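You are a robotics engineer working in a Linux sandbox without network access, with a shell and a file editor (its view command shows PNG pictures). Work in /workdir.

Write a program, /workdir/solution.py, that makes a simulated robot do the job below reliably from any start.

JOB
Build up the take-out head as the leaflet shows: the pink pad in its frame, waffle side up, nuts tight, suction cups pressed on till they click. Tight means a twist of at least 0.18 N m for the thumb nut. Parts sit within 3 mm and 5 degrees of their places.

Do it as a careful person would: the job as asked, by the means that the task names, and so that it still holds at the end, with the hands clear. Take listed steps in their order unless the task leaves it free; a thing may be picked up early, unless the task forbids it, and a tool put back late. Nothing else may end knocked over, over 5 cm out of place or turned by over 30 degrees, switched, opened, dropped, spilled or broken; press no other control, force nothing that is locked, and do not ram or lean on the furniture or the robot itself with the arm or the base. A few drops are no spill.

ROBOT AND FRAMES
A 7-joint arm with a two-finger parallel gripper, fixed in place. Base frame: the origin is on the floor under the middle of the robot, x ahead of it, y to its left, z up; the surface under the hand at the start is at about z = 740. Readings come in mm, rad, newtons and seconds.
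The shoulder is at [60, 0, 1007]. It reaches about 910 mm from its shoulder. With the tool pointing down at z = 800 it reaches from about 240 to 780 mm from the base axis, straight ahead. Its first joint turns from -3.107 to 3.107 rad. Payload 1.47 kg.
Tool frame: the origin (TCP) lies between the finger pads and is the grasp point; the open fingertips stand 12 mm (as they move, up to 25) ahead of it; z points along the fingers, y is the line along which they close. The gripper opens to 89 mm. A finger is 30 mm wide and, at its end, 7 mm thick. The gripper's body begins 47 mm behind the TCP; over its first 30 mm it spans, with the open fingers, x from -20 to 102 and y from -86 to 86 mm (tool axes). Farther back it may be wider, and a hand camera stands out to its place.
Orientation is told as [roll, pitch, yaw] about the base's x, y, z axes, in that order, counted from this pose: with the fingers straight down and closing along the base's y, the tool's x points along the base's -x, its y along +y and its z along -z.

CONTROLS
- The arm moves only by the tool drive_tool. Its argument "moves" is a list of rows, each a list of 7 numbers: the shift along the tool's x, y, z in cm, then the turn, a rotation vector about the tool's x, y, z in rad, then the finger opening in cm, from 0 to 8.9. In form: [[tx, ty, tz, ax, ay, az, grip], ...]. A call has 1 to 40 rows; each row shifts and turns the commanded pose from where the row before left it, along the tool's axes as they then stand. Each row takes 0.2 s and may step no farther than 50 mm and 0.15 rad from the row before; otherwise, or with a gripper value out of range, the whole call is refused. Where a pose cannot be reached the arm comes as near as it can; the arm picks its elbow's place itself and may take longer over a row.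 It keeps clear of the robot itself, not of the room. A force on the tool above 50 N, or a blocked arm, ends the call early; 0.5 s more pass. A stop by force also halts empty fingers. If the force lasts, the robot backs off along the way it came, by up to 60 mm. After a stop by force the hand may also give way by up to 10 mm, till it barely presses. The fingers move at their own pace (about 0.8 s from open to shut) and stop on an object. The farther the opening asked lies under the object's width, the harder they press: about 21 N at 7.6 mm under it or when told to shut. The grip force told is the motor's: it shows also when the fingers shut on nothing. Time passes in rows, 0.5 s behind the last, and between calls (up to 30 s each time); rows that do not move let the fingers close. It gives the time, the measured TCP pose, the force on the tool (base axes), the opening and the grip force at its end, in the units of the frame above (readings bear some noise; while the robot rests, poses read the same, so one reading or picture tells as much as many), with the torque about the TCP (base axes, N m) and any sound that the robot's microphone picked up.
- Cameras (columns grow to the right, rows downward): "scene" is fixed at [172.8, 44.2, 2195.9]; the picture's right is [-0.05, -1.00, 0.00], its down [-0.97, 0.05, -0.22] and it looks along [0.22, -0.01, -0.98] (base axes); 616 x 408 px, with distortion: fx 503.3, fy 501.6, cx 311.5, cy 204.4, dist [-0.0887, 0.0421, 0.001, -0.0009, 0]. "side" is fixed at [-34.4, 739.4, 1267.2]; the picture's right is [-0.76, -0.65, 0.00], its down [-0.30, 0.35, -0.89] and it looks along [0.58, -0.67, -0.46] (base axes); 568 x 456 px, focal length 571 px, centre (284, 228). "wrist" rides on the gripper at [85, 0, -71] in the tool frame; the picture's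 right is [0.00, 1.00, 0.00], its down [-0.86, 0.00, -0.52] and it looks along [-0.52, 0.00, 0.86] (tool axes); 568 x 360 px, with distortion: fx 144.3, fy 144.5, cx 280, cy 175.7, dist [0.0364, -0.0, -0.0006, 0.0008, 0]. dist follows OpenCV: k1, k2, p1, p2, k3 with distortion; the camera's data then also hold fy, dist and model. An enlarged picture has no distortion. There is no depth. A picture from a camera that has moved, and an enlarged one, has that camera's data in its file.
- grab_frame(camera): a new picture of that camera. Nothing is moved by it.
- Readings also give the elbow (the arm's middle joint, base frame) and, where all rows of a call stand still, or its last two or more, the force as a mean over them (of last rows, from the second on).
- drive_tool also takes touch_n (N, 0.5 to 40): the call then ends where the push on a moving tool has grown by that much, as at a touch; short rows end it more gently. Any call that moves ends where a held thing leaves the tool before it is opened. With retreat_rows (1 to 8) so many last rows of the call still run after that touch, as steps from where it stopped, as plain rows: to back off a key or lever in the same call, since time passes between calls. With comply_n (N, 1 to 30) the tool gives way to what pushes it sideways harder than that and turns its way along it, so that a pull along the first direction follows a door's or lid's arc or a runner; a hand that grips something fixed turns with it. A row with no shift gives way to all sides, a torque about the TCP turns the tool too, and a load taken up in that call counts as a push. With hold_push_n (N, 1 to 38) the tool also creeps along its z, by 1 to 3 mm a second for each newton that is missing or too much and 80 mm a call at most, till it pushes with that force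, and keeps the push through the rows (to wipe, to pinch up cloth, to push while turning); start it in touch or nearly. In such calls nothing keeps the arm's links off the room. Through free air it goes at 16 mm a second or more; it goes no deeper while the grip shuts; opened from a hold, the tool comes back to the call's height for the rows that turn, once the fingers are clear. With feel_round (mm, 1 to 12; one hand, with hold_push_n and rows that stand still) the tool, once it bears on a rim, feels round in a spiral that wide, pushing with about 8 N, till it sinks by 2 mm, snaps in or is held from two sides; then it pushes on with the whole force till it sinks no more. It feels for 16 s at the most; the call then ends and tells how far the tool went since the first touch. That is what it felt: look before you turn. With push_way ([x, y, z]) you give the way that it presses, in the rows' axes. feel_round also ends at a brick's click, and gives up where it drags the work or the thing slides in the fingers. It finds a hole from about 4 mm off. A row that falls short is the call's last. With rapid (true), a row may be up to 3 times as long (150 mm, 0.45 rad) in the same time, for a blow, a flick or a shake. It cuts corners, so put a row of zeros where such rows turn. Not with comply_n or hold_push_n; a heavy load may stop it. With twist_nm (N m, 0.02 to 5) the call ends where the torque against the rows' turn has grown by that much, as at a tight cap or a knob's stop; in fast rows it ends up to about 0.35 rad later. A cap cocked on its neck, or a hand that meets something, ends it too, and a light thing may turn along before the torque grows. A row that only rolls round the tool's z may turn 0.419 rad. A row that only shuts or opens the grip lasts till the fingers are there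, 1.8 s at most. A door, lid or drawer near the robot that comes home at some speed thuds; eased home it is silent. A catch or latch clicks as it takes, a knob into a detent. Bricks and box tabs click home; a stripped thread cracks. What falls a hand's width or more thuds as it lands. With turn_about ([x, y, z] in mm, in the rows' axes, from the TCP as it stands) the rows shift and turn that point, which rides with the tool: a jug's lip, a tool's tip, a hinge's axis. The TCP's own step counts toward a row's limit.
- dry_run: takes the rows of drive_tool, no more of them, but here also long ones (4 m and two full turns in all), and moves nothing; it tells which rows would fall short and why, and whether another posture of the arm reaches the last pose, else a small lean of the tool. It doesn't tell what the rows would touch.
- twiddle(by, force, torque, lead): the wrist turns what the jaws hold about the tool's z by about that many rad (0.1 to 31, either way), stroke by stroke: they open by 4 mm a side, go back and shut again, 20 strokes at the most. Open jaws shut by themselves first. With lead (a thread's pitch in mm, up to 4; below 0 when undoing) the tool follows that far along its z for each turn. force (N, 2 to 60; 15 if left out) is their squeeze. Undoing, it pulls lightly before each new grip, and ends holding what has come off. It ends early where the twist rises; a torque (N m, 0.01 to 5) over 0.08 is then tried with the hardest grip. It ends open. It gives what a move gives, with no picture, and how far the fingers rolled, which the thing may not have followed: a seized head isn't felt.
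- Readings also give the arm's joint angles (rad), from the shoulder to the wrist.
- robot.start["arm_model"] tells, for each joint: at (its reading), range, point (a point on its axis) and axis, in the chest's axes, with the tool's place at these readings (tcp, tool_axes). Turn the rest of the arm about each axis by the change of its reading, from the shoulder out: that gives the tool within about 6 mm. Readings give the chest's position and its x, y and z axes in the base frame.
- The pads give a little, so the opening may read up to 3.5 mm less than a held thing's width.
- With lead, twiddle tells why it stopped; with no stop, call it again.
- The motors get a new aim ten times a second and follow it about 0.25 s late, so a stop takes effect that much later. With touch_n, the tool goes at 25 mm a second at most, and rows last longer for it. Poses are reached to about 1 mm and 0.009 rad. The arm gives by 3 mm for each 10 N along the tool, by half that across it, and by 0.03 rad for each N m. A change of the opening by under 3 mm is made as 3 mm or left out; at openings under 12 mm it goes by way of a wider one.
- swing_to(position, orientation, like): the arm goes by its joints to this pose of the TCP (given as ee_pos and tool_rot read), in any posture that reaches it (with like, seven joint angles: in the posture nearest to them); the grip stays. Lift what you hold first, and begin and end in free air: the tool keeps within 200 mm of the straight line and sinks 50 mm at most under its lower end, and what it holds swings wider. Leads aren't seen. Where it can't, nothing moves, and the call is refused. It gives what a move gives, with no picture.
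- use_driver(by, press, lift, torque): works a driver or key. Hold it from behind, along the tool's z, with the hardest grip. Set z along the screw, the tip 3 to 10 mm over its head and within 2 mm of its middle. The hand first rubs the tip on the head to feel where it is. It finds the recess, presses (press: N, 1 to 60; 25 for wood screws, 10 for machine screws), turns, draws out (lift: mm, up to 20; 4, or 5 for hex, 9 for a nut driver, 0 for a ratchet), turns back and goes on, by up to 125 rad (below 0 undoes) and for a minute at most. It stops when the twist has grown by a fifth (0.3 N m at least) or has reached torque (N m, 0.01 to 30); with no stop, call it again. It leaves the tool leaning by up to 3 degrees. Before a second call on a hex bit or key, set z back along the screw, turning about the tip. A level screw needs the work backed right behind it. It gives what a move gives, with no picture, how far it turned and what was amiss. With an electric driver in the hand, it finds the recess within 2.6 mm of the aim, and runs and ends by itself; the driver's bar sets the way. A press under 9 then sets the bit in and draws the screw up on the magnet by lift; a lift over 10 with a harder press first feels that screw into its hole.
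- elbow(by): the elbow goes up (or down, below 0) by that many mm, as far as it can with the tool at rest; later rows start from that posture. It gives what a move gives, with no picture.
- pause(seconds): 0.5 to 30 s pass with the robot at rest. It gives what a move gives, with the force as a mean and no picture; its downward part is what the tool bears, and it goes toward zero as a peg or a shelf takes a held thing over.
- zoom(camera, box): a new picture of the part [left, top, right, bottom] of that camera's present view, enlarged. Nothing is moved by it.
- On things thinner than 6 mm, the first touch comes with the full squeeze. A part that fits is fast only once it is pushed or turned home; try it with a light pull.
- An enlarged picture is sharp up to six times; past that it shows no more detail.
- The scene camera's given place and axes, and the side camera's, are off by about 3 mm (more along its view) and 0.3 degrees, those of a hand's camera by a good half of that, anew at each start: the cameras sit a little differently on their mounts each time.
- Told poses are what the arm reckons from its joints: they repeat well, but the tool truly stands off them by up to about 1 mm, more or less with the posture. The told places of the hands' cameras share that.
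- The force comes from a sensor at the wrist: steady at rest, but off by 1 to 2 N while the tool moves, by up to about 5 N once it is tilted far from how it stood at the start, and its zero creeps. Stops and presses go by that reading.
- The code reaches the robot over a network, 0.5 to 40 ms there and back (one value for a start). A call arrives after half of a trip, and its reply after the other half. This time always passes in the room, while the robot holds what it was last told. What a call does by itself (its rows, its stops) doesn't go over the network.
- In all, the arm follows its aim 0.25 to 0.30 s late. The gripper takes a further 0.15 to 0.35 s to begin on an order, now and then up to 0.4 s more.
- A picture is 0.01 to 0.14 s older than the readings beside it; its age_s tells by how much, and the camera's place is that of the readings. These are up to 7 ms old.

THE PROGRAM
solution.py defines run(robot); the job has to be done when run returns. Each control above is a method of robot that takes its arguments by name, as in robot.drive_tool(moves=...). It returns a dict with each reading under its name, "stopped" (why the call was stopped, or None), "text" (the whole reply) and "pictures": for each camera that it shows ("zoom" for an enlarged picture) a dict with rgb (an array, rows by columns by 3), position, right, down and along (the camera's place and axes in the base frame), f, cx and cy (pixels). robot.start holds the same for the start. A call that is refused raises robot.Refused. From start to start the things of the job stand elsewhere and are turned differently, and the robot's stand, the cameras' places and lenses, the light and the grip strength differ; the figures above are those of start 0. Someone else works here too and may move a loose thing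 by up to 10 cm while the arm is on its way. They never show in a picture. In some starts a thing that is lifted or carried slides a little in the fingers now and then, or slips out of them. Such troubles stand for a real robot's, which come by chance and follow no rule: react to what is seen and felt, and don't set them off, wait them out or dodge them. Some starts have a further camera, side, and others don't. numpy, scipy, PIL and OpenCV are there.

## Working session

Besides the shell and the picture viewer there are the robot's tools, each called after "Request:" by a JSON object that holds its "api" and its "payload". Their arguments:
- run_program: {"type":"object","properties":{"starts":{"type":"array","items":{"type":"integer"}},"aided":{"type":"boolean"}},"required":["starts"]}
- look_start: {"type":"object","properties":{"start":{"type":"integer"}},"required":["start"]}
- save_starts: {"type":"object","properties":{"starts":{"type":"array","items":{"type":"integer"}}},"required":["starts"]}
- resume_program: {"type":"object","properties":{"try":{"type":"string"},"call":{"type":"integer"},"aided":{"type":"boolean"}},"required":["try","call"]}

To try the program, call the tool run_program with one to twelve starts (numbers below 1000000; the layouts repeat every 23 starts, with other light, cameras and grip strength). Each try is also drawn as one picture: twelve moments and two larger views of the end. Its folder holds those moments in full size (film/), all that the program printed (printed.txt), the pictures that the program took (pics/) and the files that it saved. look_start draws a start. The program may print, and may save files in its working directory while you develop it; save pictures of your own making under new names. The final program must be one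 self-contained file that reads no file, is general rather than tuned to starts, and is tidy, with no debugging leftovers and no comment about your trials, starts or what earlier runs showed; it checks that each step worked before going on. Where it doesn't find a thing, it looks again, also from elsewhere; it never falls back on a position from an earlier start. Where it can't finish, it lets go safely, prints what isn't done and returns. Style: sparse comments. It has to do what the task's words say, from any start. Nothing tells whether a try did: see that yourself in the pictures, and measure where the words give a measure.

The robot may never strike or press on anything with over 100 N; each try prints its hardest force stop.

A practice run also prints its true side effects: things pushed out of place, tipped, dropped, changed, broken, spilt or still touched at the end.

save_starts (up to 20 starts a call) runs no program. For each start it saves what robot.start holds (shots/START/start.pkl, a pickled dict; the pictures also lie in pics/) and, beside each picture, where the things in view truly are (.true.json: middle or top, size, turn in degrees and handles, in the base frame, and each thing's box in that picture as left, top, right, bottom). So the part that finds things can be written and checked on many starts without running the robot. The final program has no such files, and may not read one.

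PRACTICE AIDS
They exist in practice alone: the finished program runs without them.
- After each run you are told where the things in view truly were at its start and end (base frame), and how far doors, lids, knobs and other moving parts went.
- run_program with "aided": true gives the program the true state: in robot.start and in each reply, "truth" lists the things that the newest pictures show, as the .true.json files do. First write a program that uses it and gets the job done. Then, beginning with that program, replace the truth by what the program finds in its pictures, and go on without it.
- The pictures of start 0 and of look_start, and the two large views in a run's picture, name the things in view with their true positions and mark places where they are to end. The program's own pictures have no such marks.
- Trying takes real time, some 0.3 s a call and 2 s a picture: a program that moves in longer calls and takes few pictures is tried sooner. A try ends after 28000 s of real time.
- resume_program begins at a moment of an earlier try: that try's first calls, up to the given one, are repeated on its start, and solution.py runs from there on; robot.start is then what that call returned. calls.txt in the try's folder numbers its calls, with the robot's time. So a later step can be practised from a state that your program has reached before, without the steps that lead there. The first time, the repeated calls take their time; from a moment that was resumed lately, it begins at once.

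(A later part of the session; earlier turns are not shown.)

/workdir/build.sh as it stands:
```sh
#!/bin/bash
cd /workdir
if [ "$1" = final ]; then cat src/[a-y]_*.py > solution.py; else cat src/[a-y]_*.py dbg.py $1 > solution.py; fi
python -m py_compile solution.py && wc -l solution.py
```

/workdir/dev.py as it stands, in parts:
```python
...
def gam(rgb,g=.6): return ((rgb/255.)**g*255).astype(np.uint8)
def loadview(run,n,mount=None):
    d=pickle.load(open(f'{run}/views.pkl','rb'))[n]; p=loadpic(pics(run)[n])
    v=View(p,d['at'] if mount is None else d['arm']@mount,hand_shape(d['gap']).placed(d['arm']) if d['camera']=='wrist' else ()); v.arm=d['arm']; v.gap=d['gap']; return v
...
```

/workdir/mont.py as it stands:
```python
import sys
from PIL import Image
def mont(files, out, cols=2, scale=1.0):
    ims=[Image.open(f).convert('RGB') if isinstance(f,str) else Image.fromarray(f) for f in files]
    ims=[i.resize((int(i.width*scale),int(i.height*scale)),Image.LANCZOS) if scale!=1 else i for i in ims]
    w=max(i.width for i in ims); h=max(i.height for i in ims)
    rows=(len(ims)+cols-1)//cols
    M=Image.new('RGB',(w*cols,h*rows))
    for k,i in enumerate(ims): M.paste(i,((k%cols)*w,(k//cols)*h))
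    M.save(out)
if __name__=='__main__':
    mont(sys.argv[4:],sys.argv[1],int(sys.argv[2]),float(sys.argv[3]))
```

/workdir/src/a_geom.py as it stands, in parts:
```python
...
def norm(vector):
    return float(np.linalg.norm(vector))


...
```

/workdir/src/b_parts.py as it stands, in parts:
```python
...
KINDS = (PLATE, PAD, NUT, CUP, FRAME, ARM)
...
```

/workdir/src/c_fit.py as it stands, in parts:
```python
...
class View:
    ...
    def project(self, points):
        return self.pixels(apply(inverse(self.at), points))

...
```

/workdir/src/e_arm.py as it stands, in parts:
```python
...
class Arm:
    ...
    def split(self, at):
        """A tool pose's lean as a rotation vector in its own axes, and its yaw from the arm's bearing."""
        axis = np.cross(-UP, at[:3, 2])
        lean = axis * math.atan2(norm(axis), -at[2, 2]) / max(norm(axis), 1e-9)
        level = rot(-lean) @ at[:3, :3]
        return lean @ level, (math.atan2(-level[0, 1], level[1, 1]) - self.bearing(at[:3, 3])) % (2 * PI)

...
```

Request:
{"api": "run_program", "payload": {"starts": [0,1,2,3,4,5,6,7,8,9,10,11], "aided": true}}

```text
start 0: the program ran to its end; ended at 436 s after 289 calls; force stops 0; side effects: none; picture: runs/016_start0/film.png
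truly, at the start (base frame, mm): backing plate middle [369.0, 247.0, 746.0], turned 30.0 degrees; pink waffle pad middle [527.0, 234.0, 753.0], turned -27.0 degrees; pad frame middle [651.0, 389.0, 747.0], turned 108.0 degrees; cup arm middle [459.0, 24.0, 759.0], turned 163.0 degrees; cup arm middle [843.0, -218.0, 759.0], turned 175.0 degrees; thumb nut middle [552.0, -314.0, 749.0], turned 105.0 degrees; suction cup middle [732.0, 96.0, 751.0], turned 1.0 degrees; thumb nut middle [493.0, -106.0, 749.0], turned -20.0 degrees; suction cup middle [642.0, -158.0, 751.0], turned -175.0 degrees; thumb nut middle [510.0, -208.0, 749.0], turned 112.0 degrees; suction cup middle [320.0, -74.0, 751.0], turned -172.0 degrees; thumb nut middle [571.0, -401.0, 749.0], turned 73.0 degrees; suction cup middle [749.0, -274.0, 751.0], turned 73.0 degrees
truly, at the end (base frame, mm): backing plate middle [620.0, 19.0, 778.0], turned -90.0 degrees; pink waffle pad middle [620.0, 20.0, 793.0], turned -90.0 degrees; pad frame middle [573.0, 26.0, 776.0], turned -91.0 degrees; cup arm middle [387.0, 61.0, 759.0], turned 30.0 degrees; cup arm middle [843.0, -218.0, 759.0], turned 175.0 degrees; thumb nut middle [552.0, -314.0, 749.0], turned 105.0 degrees; suction cup middle [456.0, 114.0, 751.0], turned -86.0 degrees; thumb nut middle [530.0, 154.0, 749.0], turned -63.0 degrees; suction cup middle [710.0, -125.0, 751.0], turned 111.0 degrees; thumb nut middle [574.0, 89.0, 813.0], turned 61.0 degrees; suction cup middle [670.0, 242.0, 751.0], turned -112.0 degrees; thumb nut middle [574.0, -422.0, 753.0], turned 6.0 degrees; suction cup middle [749.0, -274.0, 751.0], turned 73.0 degrees
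stage 2

start 1: the program ran to its end; ended at 478 s after 326 calls; force stops 0; side effects: none; picture: runs/016_start1/film.png
truly, at the start (base frame, mm): backing plate middle [424.0, 230.0, 746.0], turned 35.0 degrees; pink waffle pad middle [592.0, 339.0, 753.0], turned -179.0 degrees; pad frame middle [690.0, 207.0, 747.0], turned -130.0 degrees; cup arm middle [441.0, -62.0, 759.0], turned 69.0 degrees; cup arm middle [499.0, 79.0, 759.0], turned 171.0 degrees; thumb nut middle [595.0, -121.0, 749.0], turned -9.0 degrees; suction cup middle [755.0, 88.0, 751.0], turned -17.0 degrees; thumb nut middle [482.0, -342.0, 749.0], turned 74.0 degrees; suction cup middle [608.0, -403.0, 751.0], turned -38.0 degrees; thumb nut middle [609.0, -187.0, 749.0], turned 69.0 degrees; suction cup middle [479.0, -155.0, 751.0], turned -36.0 degrees; thumb nut middle [733.0, -364.0, 749.0], turned 164.0 degrees; suction cup middle [742.0, -126.0, 751.0], turned -114.0 degrees
truly, at the end (base frame, mm): backing plate middle [621.0, 20.0, 778.0], turned 90.0 degrees; pink waffle pad middle [621.0, 20.0, 793.0], turned 90.0 degrees; pad frame middle [554.0, 31.0, 753.0], turned -90.0 degrees; cup arm middle [495.0, -40.0, 759.0], turned 8.0 degrees; cup arm middle [337.0, 109.0, 759.0], turned -41.0 degrees; thumb nut middle [572.0, -266.0, 753.0], turned 92.0 degrees; suction cup middle [755.0, 88.0, 751.0], turned -17.0 degrees; thumb nut middle [482.0, -342.0, 749.0], turned 74.0 degrees; suction cup middle [793.0, 265.0, 751.0], turned -128.0 degrees; thumb nut middle [538.0, -70.0, 749.0], turned -31.0 degrees; suction cup middle [588.0, -344.0, 751.0], turned 152.0 degrees; thumb nut middle [733.0, -364.0, 749.0], turned 164.0 degrees; suction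 cup middle [742.0, -126.0, 751.0], turned -114.0 degrees
stage 2

start 2: the program ran to its end; ended at 491 s after 333 calls; force stops 0; side effects: none; picture: runs/016_start2/film.png
truly, at the start (base frame, mm): backing plate middle [455.0, 171.0, 746.0], turned -161.0 degrees; pink waffle pad middle [495.0, 274.0, 753.0], turned -8.0 degrees; pad frame middle [645.0, 595.0, 747.0], turned 75.0 degrees; cup arm middle [701.0, 76.0, 759.0], turned -15.0 degrees; cup arm middle [513.0, -49.0, 759.0], turned 0.0 degrees; thumb nut middle [638.0, -200.0, 749.0], turned 99.0 degrees; suction cup middle [778.0, 97.0, 751.0], turned -110.0 degrees; thumb nut middle [668.0, -102.0, 749.0], turned -29.0 degrees; suction cup middle [751.0, -36.0, 751.0], turned 98.0 degrees; thumb nut middle [545.0, 77.0, 749.0], turned 86.0 degrees; suction cup middle [697.0, -207.0, 751.0], turned -62.0 degrees; thumb nut middle [422.0, 76.0, 749.0], turned -150.0 degrees; suction cup middle [761.0, 162.0, 751.0], turned -155.0 degrees
truly, at the end (base frame, mm): backing plate middle [540.0, 140.0, 764.0], turned -2.0 degrees; pink waffle pad middle [407.0, 407.0, 753.0], turned -59.0 degrees; pad frame middle [323.0, 385.0, 768.0], turned 79.0 degrees; cup arm middle [360.0, -64.0, 759.0], turned -135.0 degrees; cup arm middle [475.0, -211.0, 759.0], turned -33.0 degrees; thumb nut middle [569.0, -241.0, 749.0], turned 6.0 degrees; suction cup middle [778.0, 97.0, 751.0], turned -110.0 degrees; thumb nut middle [504.0, -127.0, 749.0], turned -109.0 degrees; suction cup middle [509.0, -149.0, 752.0], turned 79.0 degrees; thumb nut middle [532.0, 2.0, 749.0], turned -17.0 degrees; suction cup middle [492.0, 85.0, 751.0], turned -139.0 degrees; thumb nut middle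 [422.0, 76.0, 749.0], turned -150.0 degrees; suction cup middle [505.0, 20.0, 751.0], turned -110.0 degrees
stage 0

start 3: the program ran to its end; ended at 495 s after 316 calls; force stops 0; side effects: hd arm1 was dropped, not set down; hd nut0 was dropped, not set down; hd frame was dropped, not set down; hd arm0 was dropped, not set down; picture: runs/016_start3/film.png
truly, at the start (base frame, mm): backing plate middle [446.0, 336.0, 746.0], turned -161.0 degrees; pink waffle pad middle [732.0, 294.0, 753.0], turned 149.0 degrees; pad frame middle [651.0, 429.0, 747.0], turned -38.0 degrees; cup arm middle [734.0, 83.0, 759.0], turned -99.0 degrees; cup arm middle [352.0, -89.0, 759.0], turned -47.0 degrees; thumb nut middle [439.0, 97.0, 749.0], turned -42.0 degrees; suction cup middle [564.0, 32.0, 751.0], turned -123.0 degrees; thumb nut middle [545.0, 130.0, 749.0], turned -15.0 degrees; suction cup middle [562.0, -123.0, 751.0], turned -11.0 degrees; thumb nut middle [500.0, 235.0, 749.0], turned 3.0 degrees; suction cup middle [708.0, -111.0, 751.0], turned -34.0 degrees; thumb nut middle [530.0, -184.0, 749.0], turned 19.0 degrees; suction cup middle [722.0, -5.0, 751.0], turned -164.0 degrees
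truly, at the end (base frame, mm): backing plate middle [620.0, 219.0, 778.0], turned -90.0 degrees; pink waffle pad middle [621.0, 219.0, 793.0], turned 90.0 degrees; pad frame middle [478.0, 228.0, 747.0], turned 46.0 degrees; cup arm middle [399.0, 396.0, 759.0], turned 128.0 degrees; cup arm middle [313.0, -87.0, 759.0], turned -63.0 degrees; thumb nut middle [418.0, 60.0, 749.0], turned -171.0 degrees; suction cup middle [467.0, 136.0, 751.0], turned 54.0 degrees; thumb nut middle [618.0, 257.0, 814.0], turned -81.0 degrees; suction cup middle [562.0, -123.0, 751.0], turned -11.0 degrees; thumb nut middle [401.0, 280.0, 749.0], turned 178.0 degrees; suction cup middle [708.0, -111.0, 751.0], turned -34.0 degrees; thumb nut middle [530.0, -184.0, 749.0], turned 19.0 degrees; suction cup middle [722.0, -5.0, 751.0], turned -164.0 degrees
stage 2

start 4: the program ran to its end; ended at 492 s after 333 calls; force stops 0; side effects: none; picture: runs/016_start4/film.png
truly, at the start (base frame, mm): backing plate middle [401.0, 457.0, 746.0], turned -27.0 degrees; pink waffle pad middle [749.0, 298.0, 753.0], turned -110.0 degrees; pad frame middle [604.0, 584.0, 747.0], turned 78.0 degrees; cup arm middle [510.0, 186.0, 759.0], turned -116.0 degrees; cup arm middle [554.0, 108.0, 759.0], turned 95.0 degrees; thumb nut middle [579.0, 20.0, 749.0], turned -172.0 degrees; suction cup middle [656.0, -69.0, 751.0], turned -120.0 degrees; thumb nut middle [527.0, -46.0, 749.0], turned -132.0 degrees; suction cup middle [510.0, 53.0, 751.0], turned 31.0 degrees; thumb nut middle [675.0, 170.0, 749.0], turned -152.0 degrees; suction cup middle [388.0, 219.0, 751.0], turned -1.0 degrees; thumb nut middle [610.0, -217.0, 749.0], turned 27.0 degrees; suction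 cup middle [664.0, -123.0, 751.0], turned -19.0 degrees
truly, at the end (base frame, mm): backing plate middle [621.0, 270.0, 778.0], turned -90.0 degrees; pink waffle pad middle [621.0, 270.0, 793.0], turned -90.0 degrees; pad frame middle [495.0, 252.0, 747.0], turned 112.0 degrees; cup arm middle [358.0, 375.0, 759.0], turned 173.0 degrees; cup arm middle [419.0, 82.0, 750.0], turned -168.0 degrees; thumb nut middle [609.0, 270.0, 815.0], turned -69.0 degrees; suction cup middle [656.0, -69.0, 751.0], turned -120.0 degrees; thumb nut middle [527.0, -46.0, 749.0], turned -132.0 degrees; suction cup middle [508.0, -98.0, 751.0], turned 60.0 degrees; thumb nut middle [458.0, 441.0, 749.0], turned -167.0 degrees; suction cup middle [377.0, 220.0, 751.0], turned 67.0 degrees; thumb nut middle [556.0, -252.0, 749.0], turned -59.0 degrees; suction cup middle [664.0, -123.0, 751.0], turned -19.0 degrees
stage 2

start 5: the program ran to its end; ended at 405 s after 266 calls; force stops 0; side effects: none; picture: runs/016_start5/film.png
truly, at the start (base frame, mm): backing plate middle [445.0, 442.0, 746.0], turned 73.0 degrees; pink waffle pad middle [592.0, 539.0, 753.0], turned 165.0 degrees; pad frame middle [435.0, 606.0, 747.0], turned -137.0 degrees; cup arm middle [488.0, 279.0, 759.0], turned -141.0 degrees; cup arm middle [834.0, 34.0, 759.0], turned -34.0 degrees; thumb nut middle [546.0, 3.0, 749.0], turned -81.0 degrees; suction cup middle [773.0, -58.0, 751.0], turned -38.0 degrees; thumb nut middle [726.0, 64.0, 749.0], turned 88.0 degrees; suction cup middle [609.0, 174.0, 751.0], turned -125.0 degrees; thumb nut middle [479.0, 113.0, 749.0], turned -62.0 degrees; suction cup middle [499.0, -141.0, 751.0], turned 12.0 degrees; thumb nut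 middle [548.0, -163.0, 749.0], turned -174.0 degrees; suction cup middle [646.0, 109.0, 751.0], turned 90.0 degrees
truly, at the end (base frame, mm): backing plate middle [621.0, 320.0, 778.0], turned 90.0 degrees; pink waffle pad middle [621.0, 321.0, 793.0], turned -90.0 degrees; pad frame middle [458.0, 380.0, 747.0], turned -54.0 degrees; cup arm middle [487.0, 278.0, 759.0], turned -140.0 degrees; cup arm middle [752.0, 58.0, 759.0], turned -37.0 degrees; thumb nut middle [546.0, 3.0, 749.0], turned -81.0 degrees; suction cup middle [646.0, 410.0, 783.0], turned 164.0 degrees; thumb nut middle [620.0, 280.0, 811.0], turned 26.0 degrees; suction cup middle [609.0, 174.0, 751.0], turned -125.0 degrees; thumb nut middle [479.0, 113.0, 749.0], turned -62.0 degrees; suction cup middle [487.0, 179.0, 751.0], turned -34.0 degrees; thumb nut middle [552.0, 360.0, 753.0], turned -1.0 degrees; suction cup middle [646.0, 109.0, 751.0], turned 90.0 degrees
stage 2

start 6: the program ran to its end; ended at 499 s after 337 calls; force stops 0; side effects: none; picture: runs/016_start6/film.png
truly, at the start (base frame, mm): backing plate middle [462.0, 198.0, 746.0], turned 67.0 degrees; pink waffle pad middle [687.0, 316.0, 753.0], turned -46.0 degrees; pad frame middle [480.0, 453.0, 747.0], turned -84.0 degrees; cup arm middle [550.0, -106.0, 759.0], turned 76.0 degrees; cup arm middle [601.0, -232.0, 759.0], turned -169.0 degrees; thumb nut middle [742.0, 58.0, 749.0], turned 71.0 degrees; suction cup middle [721.0, -57.0, 751.0], turned 65.0 degrees; thumb nut middle [387.0, -232.0, 749.0], turned 15.0 degrees; suction cup middle [577.0, 23.0, 751.0], turned -151.0 degrees; thumb nut middle [662.0, 33.0, 749.0], turned 157.0 degrees; suction cup middle [721.0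, -134.0, 751.0], turned 102.0 degrees; thumb nut middle [467.0, -235.0, 749.0], turned 104.0 degrees; suction cup middle [674.0, -239.0, 751.0], turned 12.0 degrees
truly, at the end (base frame, mm): backing plate middle [620.0, 170.0, 778.0], turned 90.0 degrees; pink waffle pad middle [620.0, 170.0, 793.0], turned -90.0 degrees; pad frame middle [731.0, 208.0, 747.0], turned 113.0 degrees; cup arm middle [402.0, -73.0, 759.0], turned 171.0 degrees; cup arm middle [541.0, -120.0, 759.0], turned 120.0 degrees; thumb nut middle [611.0, 294.0, 781.0], turned -11.0 degrees; suction cup middle [562.0, -283.0, 751.0], turned -19.0 degrees; thumb nut middle [387.0, -232.0, 749.0], turned 15.0 degrees; suction cup middle [501.0, 32.0, 751.0], turned 177.0 degrees; thumb nut middle [448.0, 91.0, 749.0], turned -153.0 degrees; suction cup middle [721.0, -134.0, 751.0], turned 102.0 degrees; thumb nut middle [413.0, -332.0, 749.0], turned -91.0 degrees; suction cup middle [640.0, -278.0, 751.0], turned -94.0 degrees
stage 2

start 7: the program crashed; ended at 440 s after 294 calls; force stops 0; side effects: none; picture: runs/016_start7/film.png
truly, at the start (base frame, mm): backing plate middle [594.0, 333.0, 746.0], turned -100.0 degrees; pink waffle pad middle [494.0, 307.0, 753.0], turned -105.0 degrees; pad frame middle [815.0, 377.0, 747.0], turned 10.0 degrees; cup arm middle [549.0, -40.0, 759.0], turned -95.0 degrees; cup arm middle [490.0, -205.0, 759.0], turned -93.0 degrees; thumb nut middle [500.0, 180.0, 749.0], turned -107.0 degrees; suction cup middle [579.0, -312.0, 751.0], turned -58.0 degrees; thumb nut middle [538.0, 22.0, 749.0], turned -113.0 degrees; suction cup middle [491.0, -132.0, 751.0], turned 13.0 degrees; thumb nut middle [434.0, 14.0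, 749.0], turned 146.0 degrees; suction cup middle [767.0, -140.0, 751.0], turned 14.0 degrees; thumb nut middle [571.0, -122.0, 749.0], turned -19.0 degrees; suction cup middle [763.0, -261.0, 751.0], turned 77.0 degrees
truly, at the end (base frame, mm): backing plate middle [620.0, 121.0, 778.0], turned -90.0 degrees; pink waffle pad middle [620.0, 121.0, 793.0], turned -90.0 degrees; pad frame middle [815.0, 377.0, 747.0], turned 10.0 degrees; cup arm middle [293.0, 105.0, 750.0], turned 146.0 degrees; cup arm middle [384.0, -244.0, 759.0], turned -154.0 degrees; thumb nut middle [444.0, 179.0, 749.0], turned -124.0 degrees; suction cup middle [701.0, 512.0, 751.0], turned 17.0 degrees; thumb nut middle [533.0, 5.0, 749.0], turned 167.0 degrees; suction cup middle [476.0, -352.0, 751.0], turned -18.0 degrees; thumb nut middle [434.0, 14.0, 749.0], turned 146.0 degrees; suction cup middle [767.0, -140.0, 751.0], turned 14.0 degrees; thumb nut middle [565.0, -166.0, 749.0], turned 108.0 degrees; suction cup middle [640.0, -29.0, 751.0], turned -43.0 degrees
stage 2
backing plate: the arm was stopped: stopped in row 7: the force on the tool changed by as much as was asked; the commanded pose now lies on the row's line, as far along as the tool got
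backing plate: the backing plate wasn't where it had been
Traceback (most recent call last):
  File "solution.py", line 1562, in run
    job.park()
    ~~~~~~~~^^
  File "solution.py", line 954, in park
    self.travel(pose((*place[:2], 1020), tool_turn(0.95 * side + PI)))
    ~~~~~~~~~~~^^^^^^^^^^^^^^^^^^^^^^^^^^^^^^^^^^^^^^^^^^^^^^^^^^^^^^^
  File "solution.py", line 947, in travel
    self.go(*goals, step=32 if self.thing else 45)
    ~~~~~~~^^^^^^^^^^^^^^^^^^^^^^^^^^^^^^^^^^^^^^^
  File "solution.py", line 911, in go
    self.expect(self.arm.move(*goals, **options))
                ~~~~~~~~~~~~~^^^^^^^^^^^^^^^^^^^
  File "solution.py", line 686, in move
    return self.drive(self.route(goals, step), still, **options)
           ~~~~~~~~~~^^^^^^^^^^^^^^^^^^^^^^^^^^^^^^^^^^^^^^^^^^^
  File "solution.py", line 663, in drive
    stop = self.note(self.robot.drive_tool(moves=rows[first:first + 40], **options))["stopped"]
                     ~~~~~~~~~~~~~~~~~~~~~^^^^^^^^^^^^^^^^^^^^^^^^^^^^^^^^^^^^^^^^^
  File "solution.py", line 1461, in call
    r = f(**k); s.n += 1
Refused: row 16 steps farther than a row can; nothing moved

start 8: the program ran to its end; ended at 498 s after 336 calls; force stops 0; side effects: hd nut0 was dropped, not set down; hd arm1 was dropped, not set down; hd nut2 was dropped, not set down; hd nut1 was dropped, not set down; picture: runs/016_start8/film.png
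truly, at the start (base frame, mm): backing plate middle [732.0, 271.0, 746.0], turned -72.0 degrees; pink waffle pad middle [507.0, 362.0, 753.0], turned 176.0 degrees; pad frame middle [606.0, 534.0, 747.0], turned -105.0 degrees; cup arm middle [607.0, -275.0, 759.0], turned -58.0 degrees; cup arm middle [424.0, 265.0, 759.0], turned -2.0 degrees; thumb nut middle [428.0, -246.0, 749.0], turned 158.0 degrees; suction cup middle [652.0, 32.0, 751.0], turned -149.0 degrees; thumb nut middle [772.0, -52.0, 749.0], turned 39.0 degrees; suction cup middle [530.0, -139.0, 751.0], turned 67.0 degrees; thumb nut middle [557.0, 87.0, 749.0], turned 70.0 degrees; suction cup middle [525.0, -55.0, 751.0], turned 25.0 degrees; thumb nut middle [691.0, -139.0, 749.0], turned -140.0 degrees; suction cup middle [653.0, -78.0, 751.0], turned 150.0 degrees
truly, at the end (base frame, mm): backing plate middle [621.0, 220.0, 778.0], turned -90.0 degrees; pink waffle pad middle [621.0, 220.0, 793.0], turned 90.0 degrees; pad frame middle [608.0, 249.0, 806.0], turned -75.0 degrees; cup arm middle [607.0, -275.0, 759.0], turned -58.0 degrees; cup arm middle [356.0, 291.0, 759.0], turned -6.0 degrees; thumb nut middle [421.0, -241.0, 749.0], turned 42.0 degrees; suction cup middle [500.0, -115.0, 751.0], turned 34.0 degrees; thumb nut middle [521.0, -9.0, 749.0], turned 87.0 degrees; suction cup middle [527.0, -156.0, 751.0], turned 55.0 degrees; thumb nut middle [480.0, 60.0, 749.0], turned 29.0 degrees; suction cup middle [525.0, -65.0, 751.0], turned 23.0 degrees; thumb nut middle [691.0, -139.0, 749.0], turned -140.0 degrees; suction cup middle [690.0, -180.0, 751.0], turned 70.0 degrees
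stage 2
pad: the pad turned in the fingers

start 9: the program ran to its end; ended at 528 s after 348 calls; force stops 0; side effects: hd nut2 on the floor; hd nut3 was dropped, not set down; hd pad was dropped, not set down; hd frame was dropped, not set down; picture: runs/016_start9/film.png
truly, at the start (base frame, mm): backing plate middle [494.0, 436.0, 746.0], turned 134.0 degrees; pink waffle pad middle [632.0, 393.0, 753.0], turned 75.0 degrees; pad frame middle [783.0, 438.0, 747.0], turned 39.0 degrees; cup arm middle [582.0, -156.0, 759.0], turned 93.0 degrees; cup arm middle [776.0, -183.0, 759.0], turned -171.0 degrees; thumb nut middle [743.0, 27.0, 749.0], turned 118.0 degrees; suction cup middle [750.0, 277.0, 751.0], turned 7.0 degrees; thumb nut middle [689.0, -127.0, 749.0], turned -148.0 degrees; suction cup middle [745.0, 132.0, 751.0], turned 29.0 degrees; thumb nut middle [423.0, -154.0, 749.0], turned -62.0 degrees; suction cup middle [470.0, -239.0, 751.0], turned 81.0 degrees; thumb nut middle [439.0, -44.0, 749.0], turned 14.0 degrees; suction cup middle [568.0, 95.0, 751.0], turned -160.0 degrees
truly, at the end (base frame, mm): backing plate middle [583.0, 204.0, 763.0], turned 138.0 degrees; pink waffle pad middle [442.0, 254.0, 753.0], turned -113.0 degrees; pad frame middle [435.0, 406.0, 747.0], turned 71.0 degrees; cup arm middle [540.0, -122.0, 759.0], turned 90.0 degrees; cup arm middle [391.0, 105.0, 759.0], turned -126.0 degrees; thumb nut middle [469.0, 100.0, 753.0], turned 59.0 degrees; suction cup middle [720.0, 303.0, 751.0], turned -73.0 degrees; thumb nut middle [689.0, -127.0, 749.0], turned -148.0 degrees; suction cup middle [550.0, 36.0, 751.0], turned -126.0 degrees; thumb nut middle [-645.0, 2396.0, 13.0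], turned 137.0 degrees; suction cup middle [470.0, -239.0, 751.0], turned 81.0 degrees; thumb nut middle [382.0, -30.0, 749.0], turned -64.0 degrees; suction cup middle [613.0, 86.0, 751.0], turned 145.0 degrees
stage 0

start 10: the program ran to its end; ended at 442 s after 293 calls; force stops 0; side effects: none; picture: runs/016_start10/film.png
truly, at the start (base frame, mm): backing plate middle [561.0, 110.0, 746.0], turned -76.0 degrees; pink waffle pad middle [405.0, 52.0, 753.0], turned -76.0 degrees; pad frame middle [688.0, 199.0, 747.0], turned -178.0 degrees; cup arm middle [674.0, -255.0, 759.0], turned -98.0 degrees; cup arm middle [790.0, -451.0, 759.0], turned 54.0 degrees; thumb nut middle [382.0, -209.0, 749.0], turned 125.0 degrees; suction cup middle [759.0, -5.0, 751.0], turned -114.0 degrees; thumb nut middle [702.0, -340.0, 749.0], turned 108.0 degrees; suction cup middle [556.0, -175.0, 751.0], turned -77.0 degrees; thumb nut middle [412.0, -432.0, 749.0], turned 132.0 degrees; suction cup middle [584.0, -419.0, 751.0], turned -12.0 degrees; thumb nut middle [439.0, -150.0, 749.0], turned 14.0 degrees; suction cup middle [488.0, -313.0, 751.0], turned -13.0 degrees
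truly, at the end (base frame, mm): backing plate middle [620.0, -81.0, 778.0], turned -89.0 degrees; pink waffle pad middle [426.0, 3.0, 753.0], turned -75.0 degrees; pad frame middle [688.0, 199.0, 747.0], turned -178.0 degrees; cup arm middle [328.0, 154.0, 759.0], turned 7.0 degrees; cup arm middle [563.0, 171.0, 759.0], turned 126.0 degrees; thumb nut middle [319.0, -210.0, 749.0], turned -9.0 degrees; suction cup middle [759.0, -5.0, 751.0], turned -114.0 degrees; thumb nut middle [449.0, -239.0, 751.0], turned -167.0 degrees; suction cup middle [349.0, -79.0, 751.0], turned -10.0 degrees; thumb nut middle [615.0, -56.0, 791.0], turned 73.0 degrees; suction cup middle [537.0, -310.0, 751.0], turned 5.0 degrees; thumb nut middle [439.0, -150.0, 749.0], turned 14.0 degrees; suction cup middle [675.0, 202.0, 751.0], turned -148.0 degrees
stage 1

start 11: the program ran to its end; ended at 412 s after 267 calls; force stops 0; side effects: none; picture: runs/016_start11/film.png
truly, at the start (base frame, mm): backing plate middle [724.0, 263.0, 746.0], turned -78.0 degrees; pink waffle pad middle [533.0, 363.0, 753.0], turned 164.0 degrees; pad frame middle [639.0, 495.0, 747.0], turned -128.0 degrees; cup arm middle [454.0, -253.0, 759.0], turned -152.0 degrees; cup arm middle [514.0, 246.0, 759.0], turned 46.0 degrees; thumb nut middle [659.0, 98.0, 749.0], turned -111.0 degrees; suction cup middle [584.0, -47.0, 751.0], turned 12.0 degrees; thumb nut middle [568.0, -282.0, 749.0], turned 179.0 degrees; suction cup middle [491.0, 150.0, 751.0], turned -106.0 degrees; thumb nut middle [716.0, -96.0, 749.0], turned 125.0 degrees; suction cup middle [609.0, 23.0, 751.0], turned -100.0 degrees; thumb nut middle [473.0, 103.0, 749.0], turned 105.0 degrees; suction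 cup middle [418.0, -72.0, 751.0], turned 72.0 degrees
truly, at the end (base frame, mm): 
stage 0
```

```bash
cd /workdir && ./build.sh >/dev/null; cat > t14.py <<'E'
import pickle,glob
for s in range(12):
    try: cs=pickle.load(open(f'runs/016_start{s}/cases.pkl','rb'))
    except Exception as e: print(s,e); continue
    print(s,' | '.join('%d %s z%.0f t%.0f n%d'%(i,c['kind'].split()[-1],c['truth']['centre'][2],c['truth'].get('tilt',0),len(c['pics'])) for i,c in enumerate(cs)))
print(cs[0]['truth'])
E
python t14.py; grep -h EXC runs/016_start*/log.txt | cut -c1-150 | sort | uniq -c; tail -8 runs/016_start7/log.txt | cut -c1-200; tail -5 runs/016_start11/log.txt | cut -c1-200
```

```text
0 0 frame z776 t90 n4 | 1 arm z759 t0 n4 | 2 cup z751 t180 n4 | 3 nut z813 t0 n4 | 4 cup z751 t71 n4 | 5 nut z749 t180 n4 | 6 cup z751 t71 n4
1 0 frame z753 t12 n4 | 1 arm z759 t0 n4 | 2 arm z759 t0 n4 | 3 nut z749 t180 n4 | 4 cup z751 t71 n4 | 5 nut z753 t90 n4 | 6 cup z751 t180 n4
2 0 plate z764 t164 n4 | 1 arm z759 t0 n4 | 2 pad z753 t180 n4 | 3 arm z759 t0 n4 | 4 nut z749 t0 n4 | 5 cup z751 t71 n4 | 6 nut z749 t0 n4 | 7 cup z751 t71 n4 | 8 nut z749 t0 n4 | 9 cup z751 t71 n4
3 0 frame z747 t180 n4 | 1 arm z759 t0 n4 | 2 arm z759 t0 n4 | 3 nut z749 t0 n4 | 4 cup z751 t180 n4 | 5 nut z814 t34 n4 | 6 nut z749 t0 n4
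4 0 frame z754 t173 n4 | 1 arm z750 t90 n4 | 2 arm z759 t0 n4 | 3 nut z749 t180 n4 | 4 cup z751 t71 n4 | 5 nut z749 t180 n4 | 6 cup z751 t68 n4
5 0 frame z747 t0 n4 | 1 nut z811 t16 n4 | 2 cup z783 t69 n4 | 3 nut z749 t0 n4 | 4 cup z751 t0 n4
6 0 frame z747 t180 n4 | 1 arm z759 t0 n4 | 2 arm z759 t0 n4 | 3 nut z749 t0 n4 | 4 cup z751 t71 n4 | 5 nut z781 t0 n4 | 6 cup z751 t71 n4 | 7 nut z749 t180 n4 | 8 cup z751 t180 n4
7 0 arm z759 t0 n4 | 1 arm z750 t90 n4 | 2 nut z749 t180 n4 | 3 cup z751 t180 n4 | 4 nut z749 t180 n4 | 5 nut z749 t0 n4 | 6 cup z751 t71 n3
8 0 frame z806 t23 n4 | 1 arm z759 t0 n4 | 2 nut z749 t0 n4 | 3 cup z751 t71 n4 | 4 nut z749 t0 n4 | 5 cup z751 t0 n4 | 6 nut z749 t0 n4
9 0 plate z764 t16 n4 | 1 arm z759 t0 n4 | 2 frame z747 t0 n4 | 3 pad z753 t0 n4 | 4 arm z759 t0 n4 | 5 nut z753 t90 n4 | 6 cup z751 t71 n4 | 7 nut z749 t0 n4 | 8 cup z751 t71 n4 | 9 nut z13 t90 n1 | 10 cup z751 t68 n4
10 0 arm z759 t0 n4 | 1 arm z759 t0 n4 | 2 nut z751 t57 n4 | 3 cup z751 t71 n4 | 4 nut z791 t61 n4 | 5 cup z751 t71 n4 | 6 nut z749 t0 n4 | 7 cup z751 t180 n4
11 0 plate z765 t17 n4 | 1 arm z759 t0 n4 | 2 frame z747 t0 n4 | 3 pad z753 t180 n4
{'name': 'backing plate', 'centre': [496.0, 221.0, 765.0], 'size': [128.0, 56.0, 12.0], 'yaw': 118.0, 'tilt': 17, 'foot_top_z': [740.0, 791.0]}
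      1 EXC Refused('row 11 steps farther than a row can; nothing moved')
      1 EXC Refused('row 13 steps farther than a row can; nothing moved')
      1 EXC Refused('row 18 steps farther than a row can; nothing moved')
      1 EXC Trouble("the pad wasn't where it had been")
      5 EXC Trouble("the suction cup wasn't where it had been")
      1 EXC Trouble("the thumb nut wasn't where it had been")
      1 EXC Trouble('the cup arm slipped out of the fingers')
      1 EXC Trouble('the suction cup slipped out of the fingers')
      1 EXC Trouble('the thumb nut slipped out of the fingers')
      6 EXC ValueError('max() iterable argument is empty')
  #286 dr 20  t433 639.1 495.1 899.0 | 0.0 0.3 -2.85 F 0.3 0.0 -0.1 Mz 0.0 g 30.0 0.1 q3 0.37  
  #287 el 0 by=150 t434 638.5 495.3 899.3 | 0.0 0.3 -2.85 F 0.0 0.2 -0.1 Mz 0.01 g 30.0 0.1 q3 0.13  
  #288 dr 3  t435 641.3 493.5 899.3 | 0.0 0.3 -2.85 F 0.3 0.2 -0.3 Mz -0.01 g 30.0 0.0 q3 0.13  
  #289 zoom wrist pic 68
  #290 dr 6  t437 668.0 459.0 899.3 | 0.0 0.3 -2.08 F 0.4 -0.6 -0.2 Mz 0.03 g 30.0 0.1 q3 0.38  
  #291 el 0 by=150 t438 667.9 459.2 899.4 | 0.0 0.3 -2.08 F 0.6 0.3 -0.1 Mz 0.02 g 30.0 0.1 q3 0.38  
  #292 dr 3  t439 667.9 459.2 899.4 | 0.0 0.3 -2.08 F 0.6 0.3 -0.1 Mz 0.03 g 30.0 0.0 q3 0.38  
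  #293 zoom wrist pic 69
EXC ValueError('max() iterable argument is empty')
  #264 dr 2  t409 250.8 -268.5 1020.2 | 0.0 0.0 2.19 F -0.1 0.3 0.1 Mz -0.01 g 69.4 0.1 q3 -0.24  
  #265 dr 2  t410 251.1 -268.5 1080.3 | 0.0 0.0 2.19 F -0.3 0.4 0.2 Mz -0.01 g 69.4 0.1 q3 -0.23  
  #266 dr 2  t411 251.5 -268.7 1020.5 | 0.0 -0.0 2.19 F -0.1 0.4 0.2 Mz -0.01 g 69.4 0.0 q3 -0.25  
  #267 dr 3  t412 252.0 -268.2 1019.9 | 0.0 -0.0 2.19 F -0.2 0.1 0.1 Mz 0.0 g 69.4 0.1 q3 -0.24  
```

```bash
cd /workdir && sed -n 25,75p runs/016_start7/log.txt | cut -c1-190
```

```text
  #22 dr 15  t28 615.9 181.7 885.4 | 0.0 0.0 -2.06 F 0.1 -0.1 -0.1 Mz -0.01 g 60.0 0.0 q3 0.66  
  #23 el 0 by=150 t29 615.8 181.5 885.3 | 0.0 0.0 -2.07 F 0.1 -0.3 0.1 Mz 0.0 g 60.0 0.1 q3 0.54  
  #24 dr 3  t30 615.2 180.2 884.4 | 0.0 0.0 -2.07 F 0.0 -0.2 -0.1 Mz -0.01 g 60.0 0.1 q3 0.54  
  #25 zoom wrist pic 12
  #26 dr 13  t34 614.6 61.3 885.0 | -0.0 0.0 -0.68 F 0.3 -0.3 -0.4 Mz 0.0 g 60.0 0.1 q3 0.75  
  #27 el 0 by=150 t35 614.8 61.2 884.9 | -0.0 0.0 -0.68 F 0.0 -0.2 0.1 Mz 0.0 g 60.0 0.1 q3 0.56  
  #28 dr 3  t36 614.7 61.2 884.9 | -0.0 0.0 -0.68 F -0.1 -0.2 0.1 Mz 0.01 g 60.0 0.1 q3 0.56  
  #29 zoom wrist pic 13
  #30 dr 6  t39 616.7 230.1 939.8 | 0.0 0.0 -1.19 F 0.3 -0.1 -0.1 Mz -0.02 g 60.0 0.1 q3 0.53  
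  #31 dr 3  t41 615.6 232.0 940.5 | 0.0 0.0 -1.19 F 0.1 -0.2 0.2 Mz 0.0 g 60.0 0.1 q3 0.53  
  #32 zoom wrist pic 14
  #33 dr 28  t47 613.8 11.9 940.1 | -0.0 0.0 1.61 F 0.4 0.1 -0.1 Mz -0.01 g 60.0 0.1 q3 -0.06  
  #34 dr 3  t48 614.6 10.7 940.9 | -0.0 0.0 1.62 F 0.0 -0.2 -0.1 Mz -0.01 g 60.0 0.2 q3 -0.06  
  #35 zoom wrist pic 15
CALIBRATE . [615.2 121.3 740.0 y1.567 l0.000] -> [620.0 120.3 739.9 y1.569 l0.000]
MOUNT [86.53, 1.04, -73.0] [-43.17, -42.42, 153.22]
TAKE_IN . -> None
LOOSE plate(595,332,740) pad(496,308,740) nut(539,22,740) nut(571,-120,740) nut(502,180,740) nut(435,14,740) cup(490,-130,740) cup(761,-259,740) cup(578,-310,740) cup(765,-139,740) frame(817
LAY backing plate [620.0 120.3 772.1 y1.569 l0.000] 40.8
TAKE backing plate [620.0 120.3 772.1 y1.569 l0.000]
PICK <backing plate [595.3 332.5 740.0 y1.393 l0.000]> [620.0 120.3 772.1 y1.569 l0.000]
  #36 dr 24  t64 595.0 332.2 886.2 | -0.0 0.01 -1.75 F 0.2 -0.4 0.1 Mz 0.0 g 64.8 0.0 q3 0.46  
  #37 dr 5  t65 595.3 332.4 812.5 | -0.0 0.0 -1.75 F 0.2 -0.1 -0.1 Mz -0.01 g 64.8 0.1 q3 0.45  
  #38 zoom wrist pic 16
EXAMINE <backing plate [595.3 332.5 740.0 y1.393 l0.000]> [595.3 332.5 740.0 y1.393 l0.000] -> ([593.5 332.2 740.0 y1.394 l0.000] 0.93)
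  #39 dr 1  t67 593.2 331.6 796.0 | -0.0 0.0 -1.75 F 0.2 -0.2 0.2 Mz 0.01 g 64.8 0.0 q3 0.44  
APPROACH <backing plate [593.5 332.2 740.0 y1.394 l0.000]> . -> [593.5 332.2 764.1 y1.394 l0.000]
  #40 dr 7 touch_n=5 t69 592.5 331.6 770.2 | 0.0 -0.01 -1.75 F -0.3 -0.1 -0.7 Mz 0.01 g 64.8 0.1 q3 0.42 TOUCH 
TROUBLE in take the arm was stopped: stopped in row 7: the force on the tool changed by as much as was asked; the commanded pose now lies on the row's line, as far along as the tool got
TROUBLE in lay the arm was stopped: stopped in row 7: the force on the tool changed by as much as was asked; the commanded pose now lies on the row's line, as far along as the tool got
RECOVER
  #41 dr 2  t70 593.4 331.7 772.1 | 0.01 -0.0 -1.75 F 0.1 -0.4 0.0 Mz -0.01 g 70.8 0.0 q3 0.42  
  #42 dr 4  t71 593.2 332.4 801.6 | 0.01 -0.0 -1.75 F 0.0 -0.2 -0.2 Mz 0.0 g 70.8 0.1 q3 0.44  
LAY backing plate [620.0 120.3 772.1 y1.569 l0.000] 40.8
TAKE backing plate [620.0 120.3 772.1 y1.569 l0.000]
PICK <backing plate [593.5 332.2 740.0 y1.394 l0.000]> [620.0 120.3 772.1 y1.569 l0.000]
  #43 dr 3  t73 593.3 332.3 885.8 | 0.0 -0.0 -1.74 F 0.1 -0.1 0.0 Mz -0.01 g 64.8 0.0 q3 0.47  
  #44 dr 5  t74 593.0 331.6 812.0 | -0.0 0.0 -1.75 F 0.2 -0.1 0.1 Mz -0.01 g 64.8 0.0 q3 0.44  
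  #45 zoom wrist pic 17
EXAMINE <backing plate [593.5 332.2 740.0 y1.394 l0.000]> [593.5 332.2 740.0 y1.394 l0.000] -> ([587.5 342.5 740.1 y1.365 l0.000] 0.15)
SEARCH backing plate [593.5, 332.19, 745.99]
  #46 dr 4  t77 593.7 291.9 910.3 | 0.0 -0.0 -1.57 F 0.0 0.0 0.0 Mz 0.0 g 30.0 0.1 q3 0.51  
  #47 dr 3  t78 593.7 292.3 910.2 | -0.01 0.0 -1.57 F 0.1 0.0 0.1 Mz 0.0 g 30.0 0.2 q3 0.51  
  #48 zoom wrist pic 18
TAKE_IN . [423.5, 162.19] -> None
LOOSE plate(601,411,740) pad(493,307,740) nut(539,22,740) nut(571,-120,740) nut(502,180,740) nut(435,14,740) cup(490,-130,740) cup(761,-259,740) cup(578,-310,740) cup(765,-139,740) arm(489,-
TROUBLE in take the backing plate wasn't where it had been
TROUBLE in lay the backing plate wasn't where it had been
RECOVER
  #49 dr 2  t83 593.7 292.3 910.1 | -0.01 0.0 -1.57 F 0.2 0.0 0.0 Mz 0.0 g 36.0 0.1 q3 0.51  
  #50 dr 4  t84 593.0 292.1 940.5 | -0.01 0.0 -1.57 F 0.4 -0.1 0.0 Mz -0.01 g 36.0 0.0 q3 0.52  
```

```bash
cd /workdir && cat > cases.py <<'E'
from dev import *
CASES={}
for s in range(12):
    for i,c in enumerate(pickle.load(open(f'runs/016_start{s}/cases.pkl','rb'))):
        c['run']=f'runs/016_start{s}'; CASES[s,i]=c
NAMES={k.name:k for k in KINDS}
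def cview(key,j): c=CASES[key]; return loadview(c['run'],c['pics'][j])
def cropped(key,j,half,size=(300,300)):
    v=cview(key,j); c=np.array(CASES[key]['truth']['centre']); p=v.project(c); r=half*v.focal/norm(c-v.at[:3,3])
    M=np.array([[size[0]/2/r,0,size[0]/2-p[0]*size[0]/2/r],[0,size[0]/2/r,size[1]/2-p[1]*size[0]/2/r]])
    im=cv2.warpAffine(gam(v.rgb),M,size,flags=cv2.INTER_CUBIC); cv2.putText(im,'%s t%d'%(key,CASES[key]['truth']['tilt']),(4,16),0,.5,(255,255,0),1,cv2.LINE_AA); return im
E
python - <<'E'
from cases import *
ims=[cropped(k,j,75,(400,280)) for k in [(5,0),(3,0),(6,0)] for j in (1,2,3)]
mont(ims,'tmp/a.png',3)
ims=[cropped(k,j,50,(300,240)) for k in [(9,3),(2,2),(11,3)] for j in (0,1,2,3)]
mont(ims,'tmp/b.png',4)
E
```

```text
(no output)
```

View /workdir/tmp/a.png

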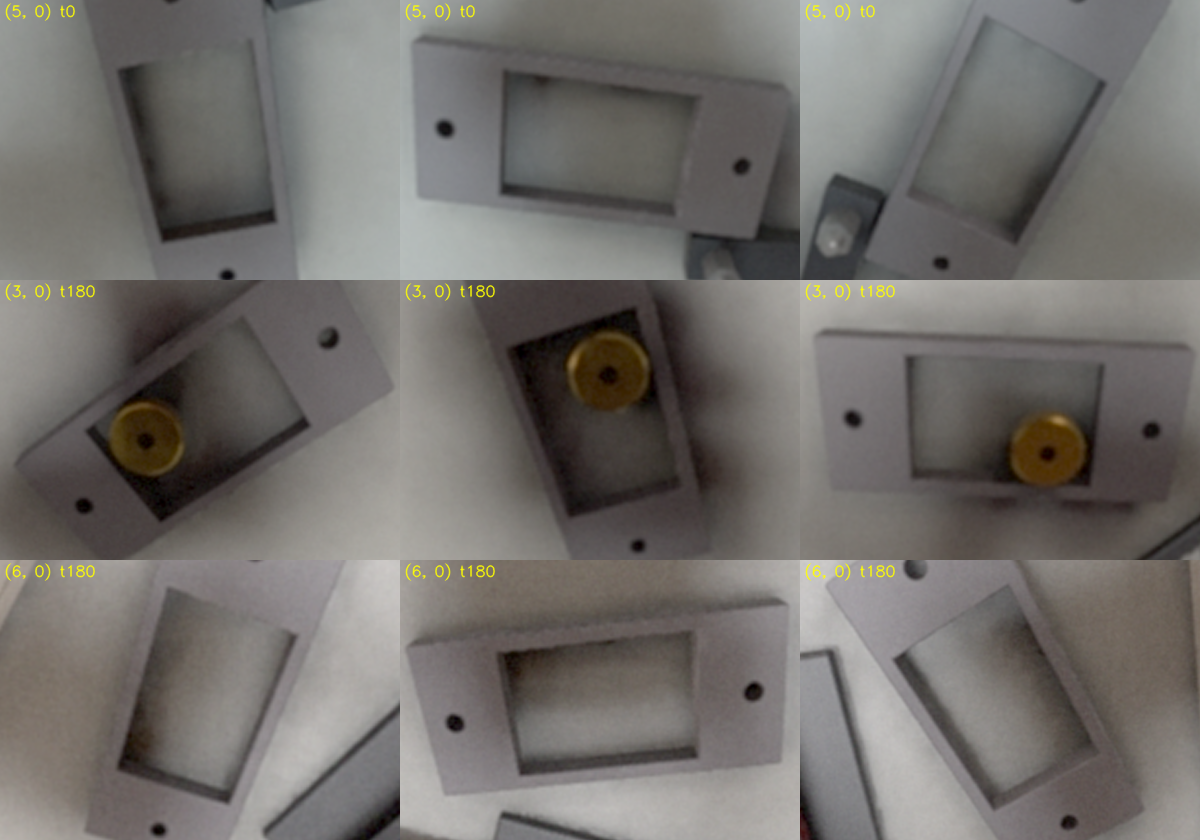

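View /workdir/tmp/b.png

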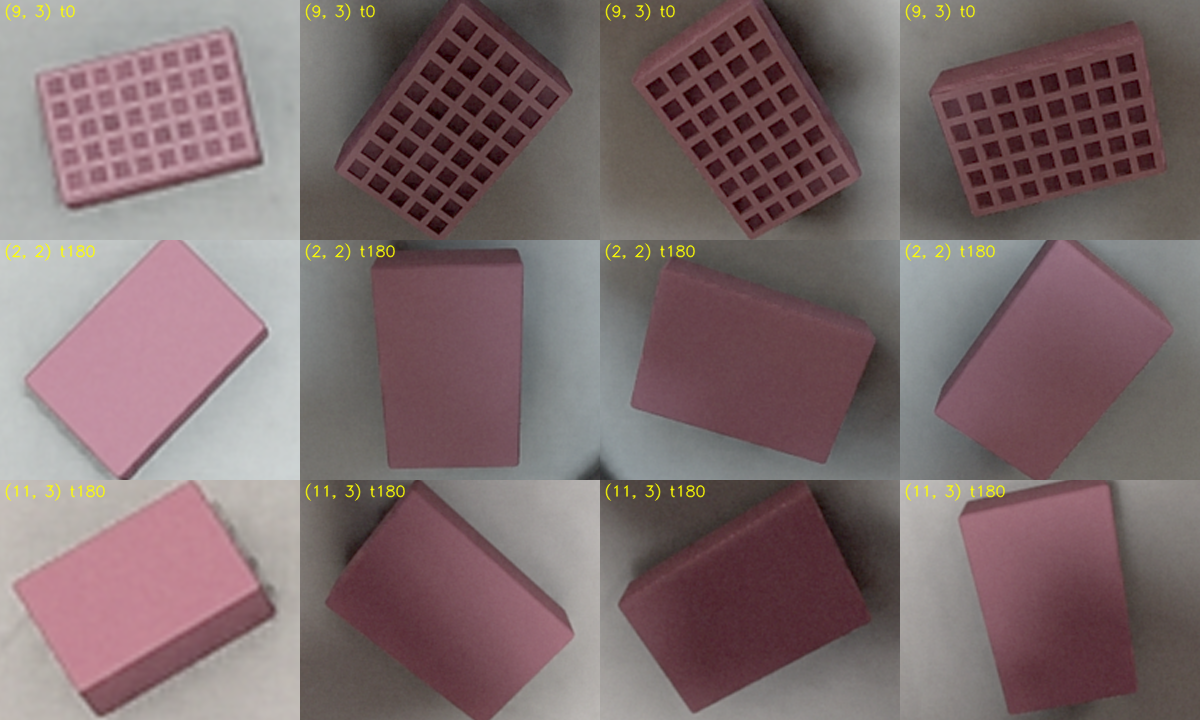

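```bash
cd /workdir && python - <<'E'
from cases import *
ims=[cropped(k,j,26,(150,150)) for k in [(0,2),(0,4),(0,5),(0,3),(1,5),(10,2),(3,5),(5,1),(5,2),(6,5),(10,4),(4,6)] for j in (0,1,2,3)]
mont(ims,'tmp/a.png',8)
ims=[cropped(k,j,80,(240,200)) for k in [(0,0),(1,0),(2,0),(4,0),(4,1),(8,0)] for j in (0,1,2,3)]
mont(ims,'tmp/b.png',4)
E
```

```text
(no output)
```

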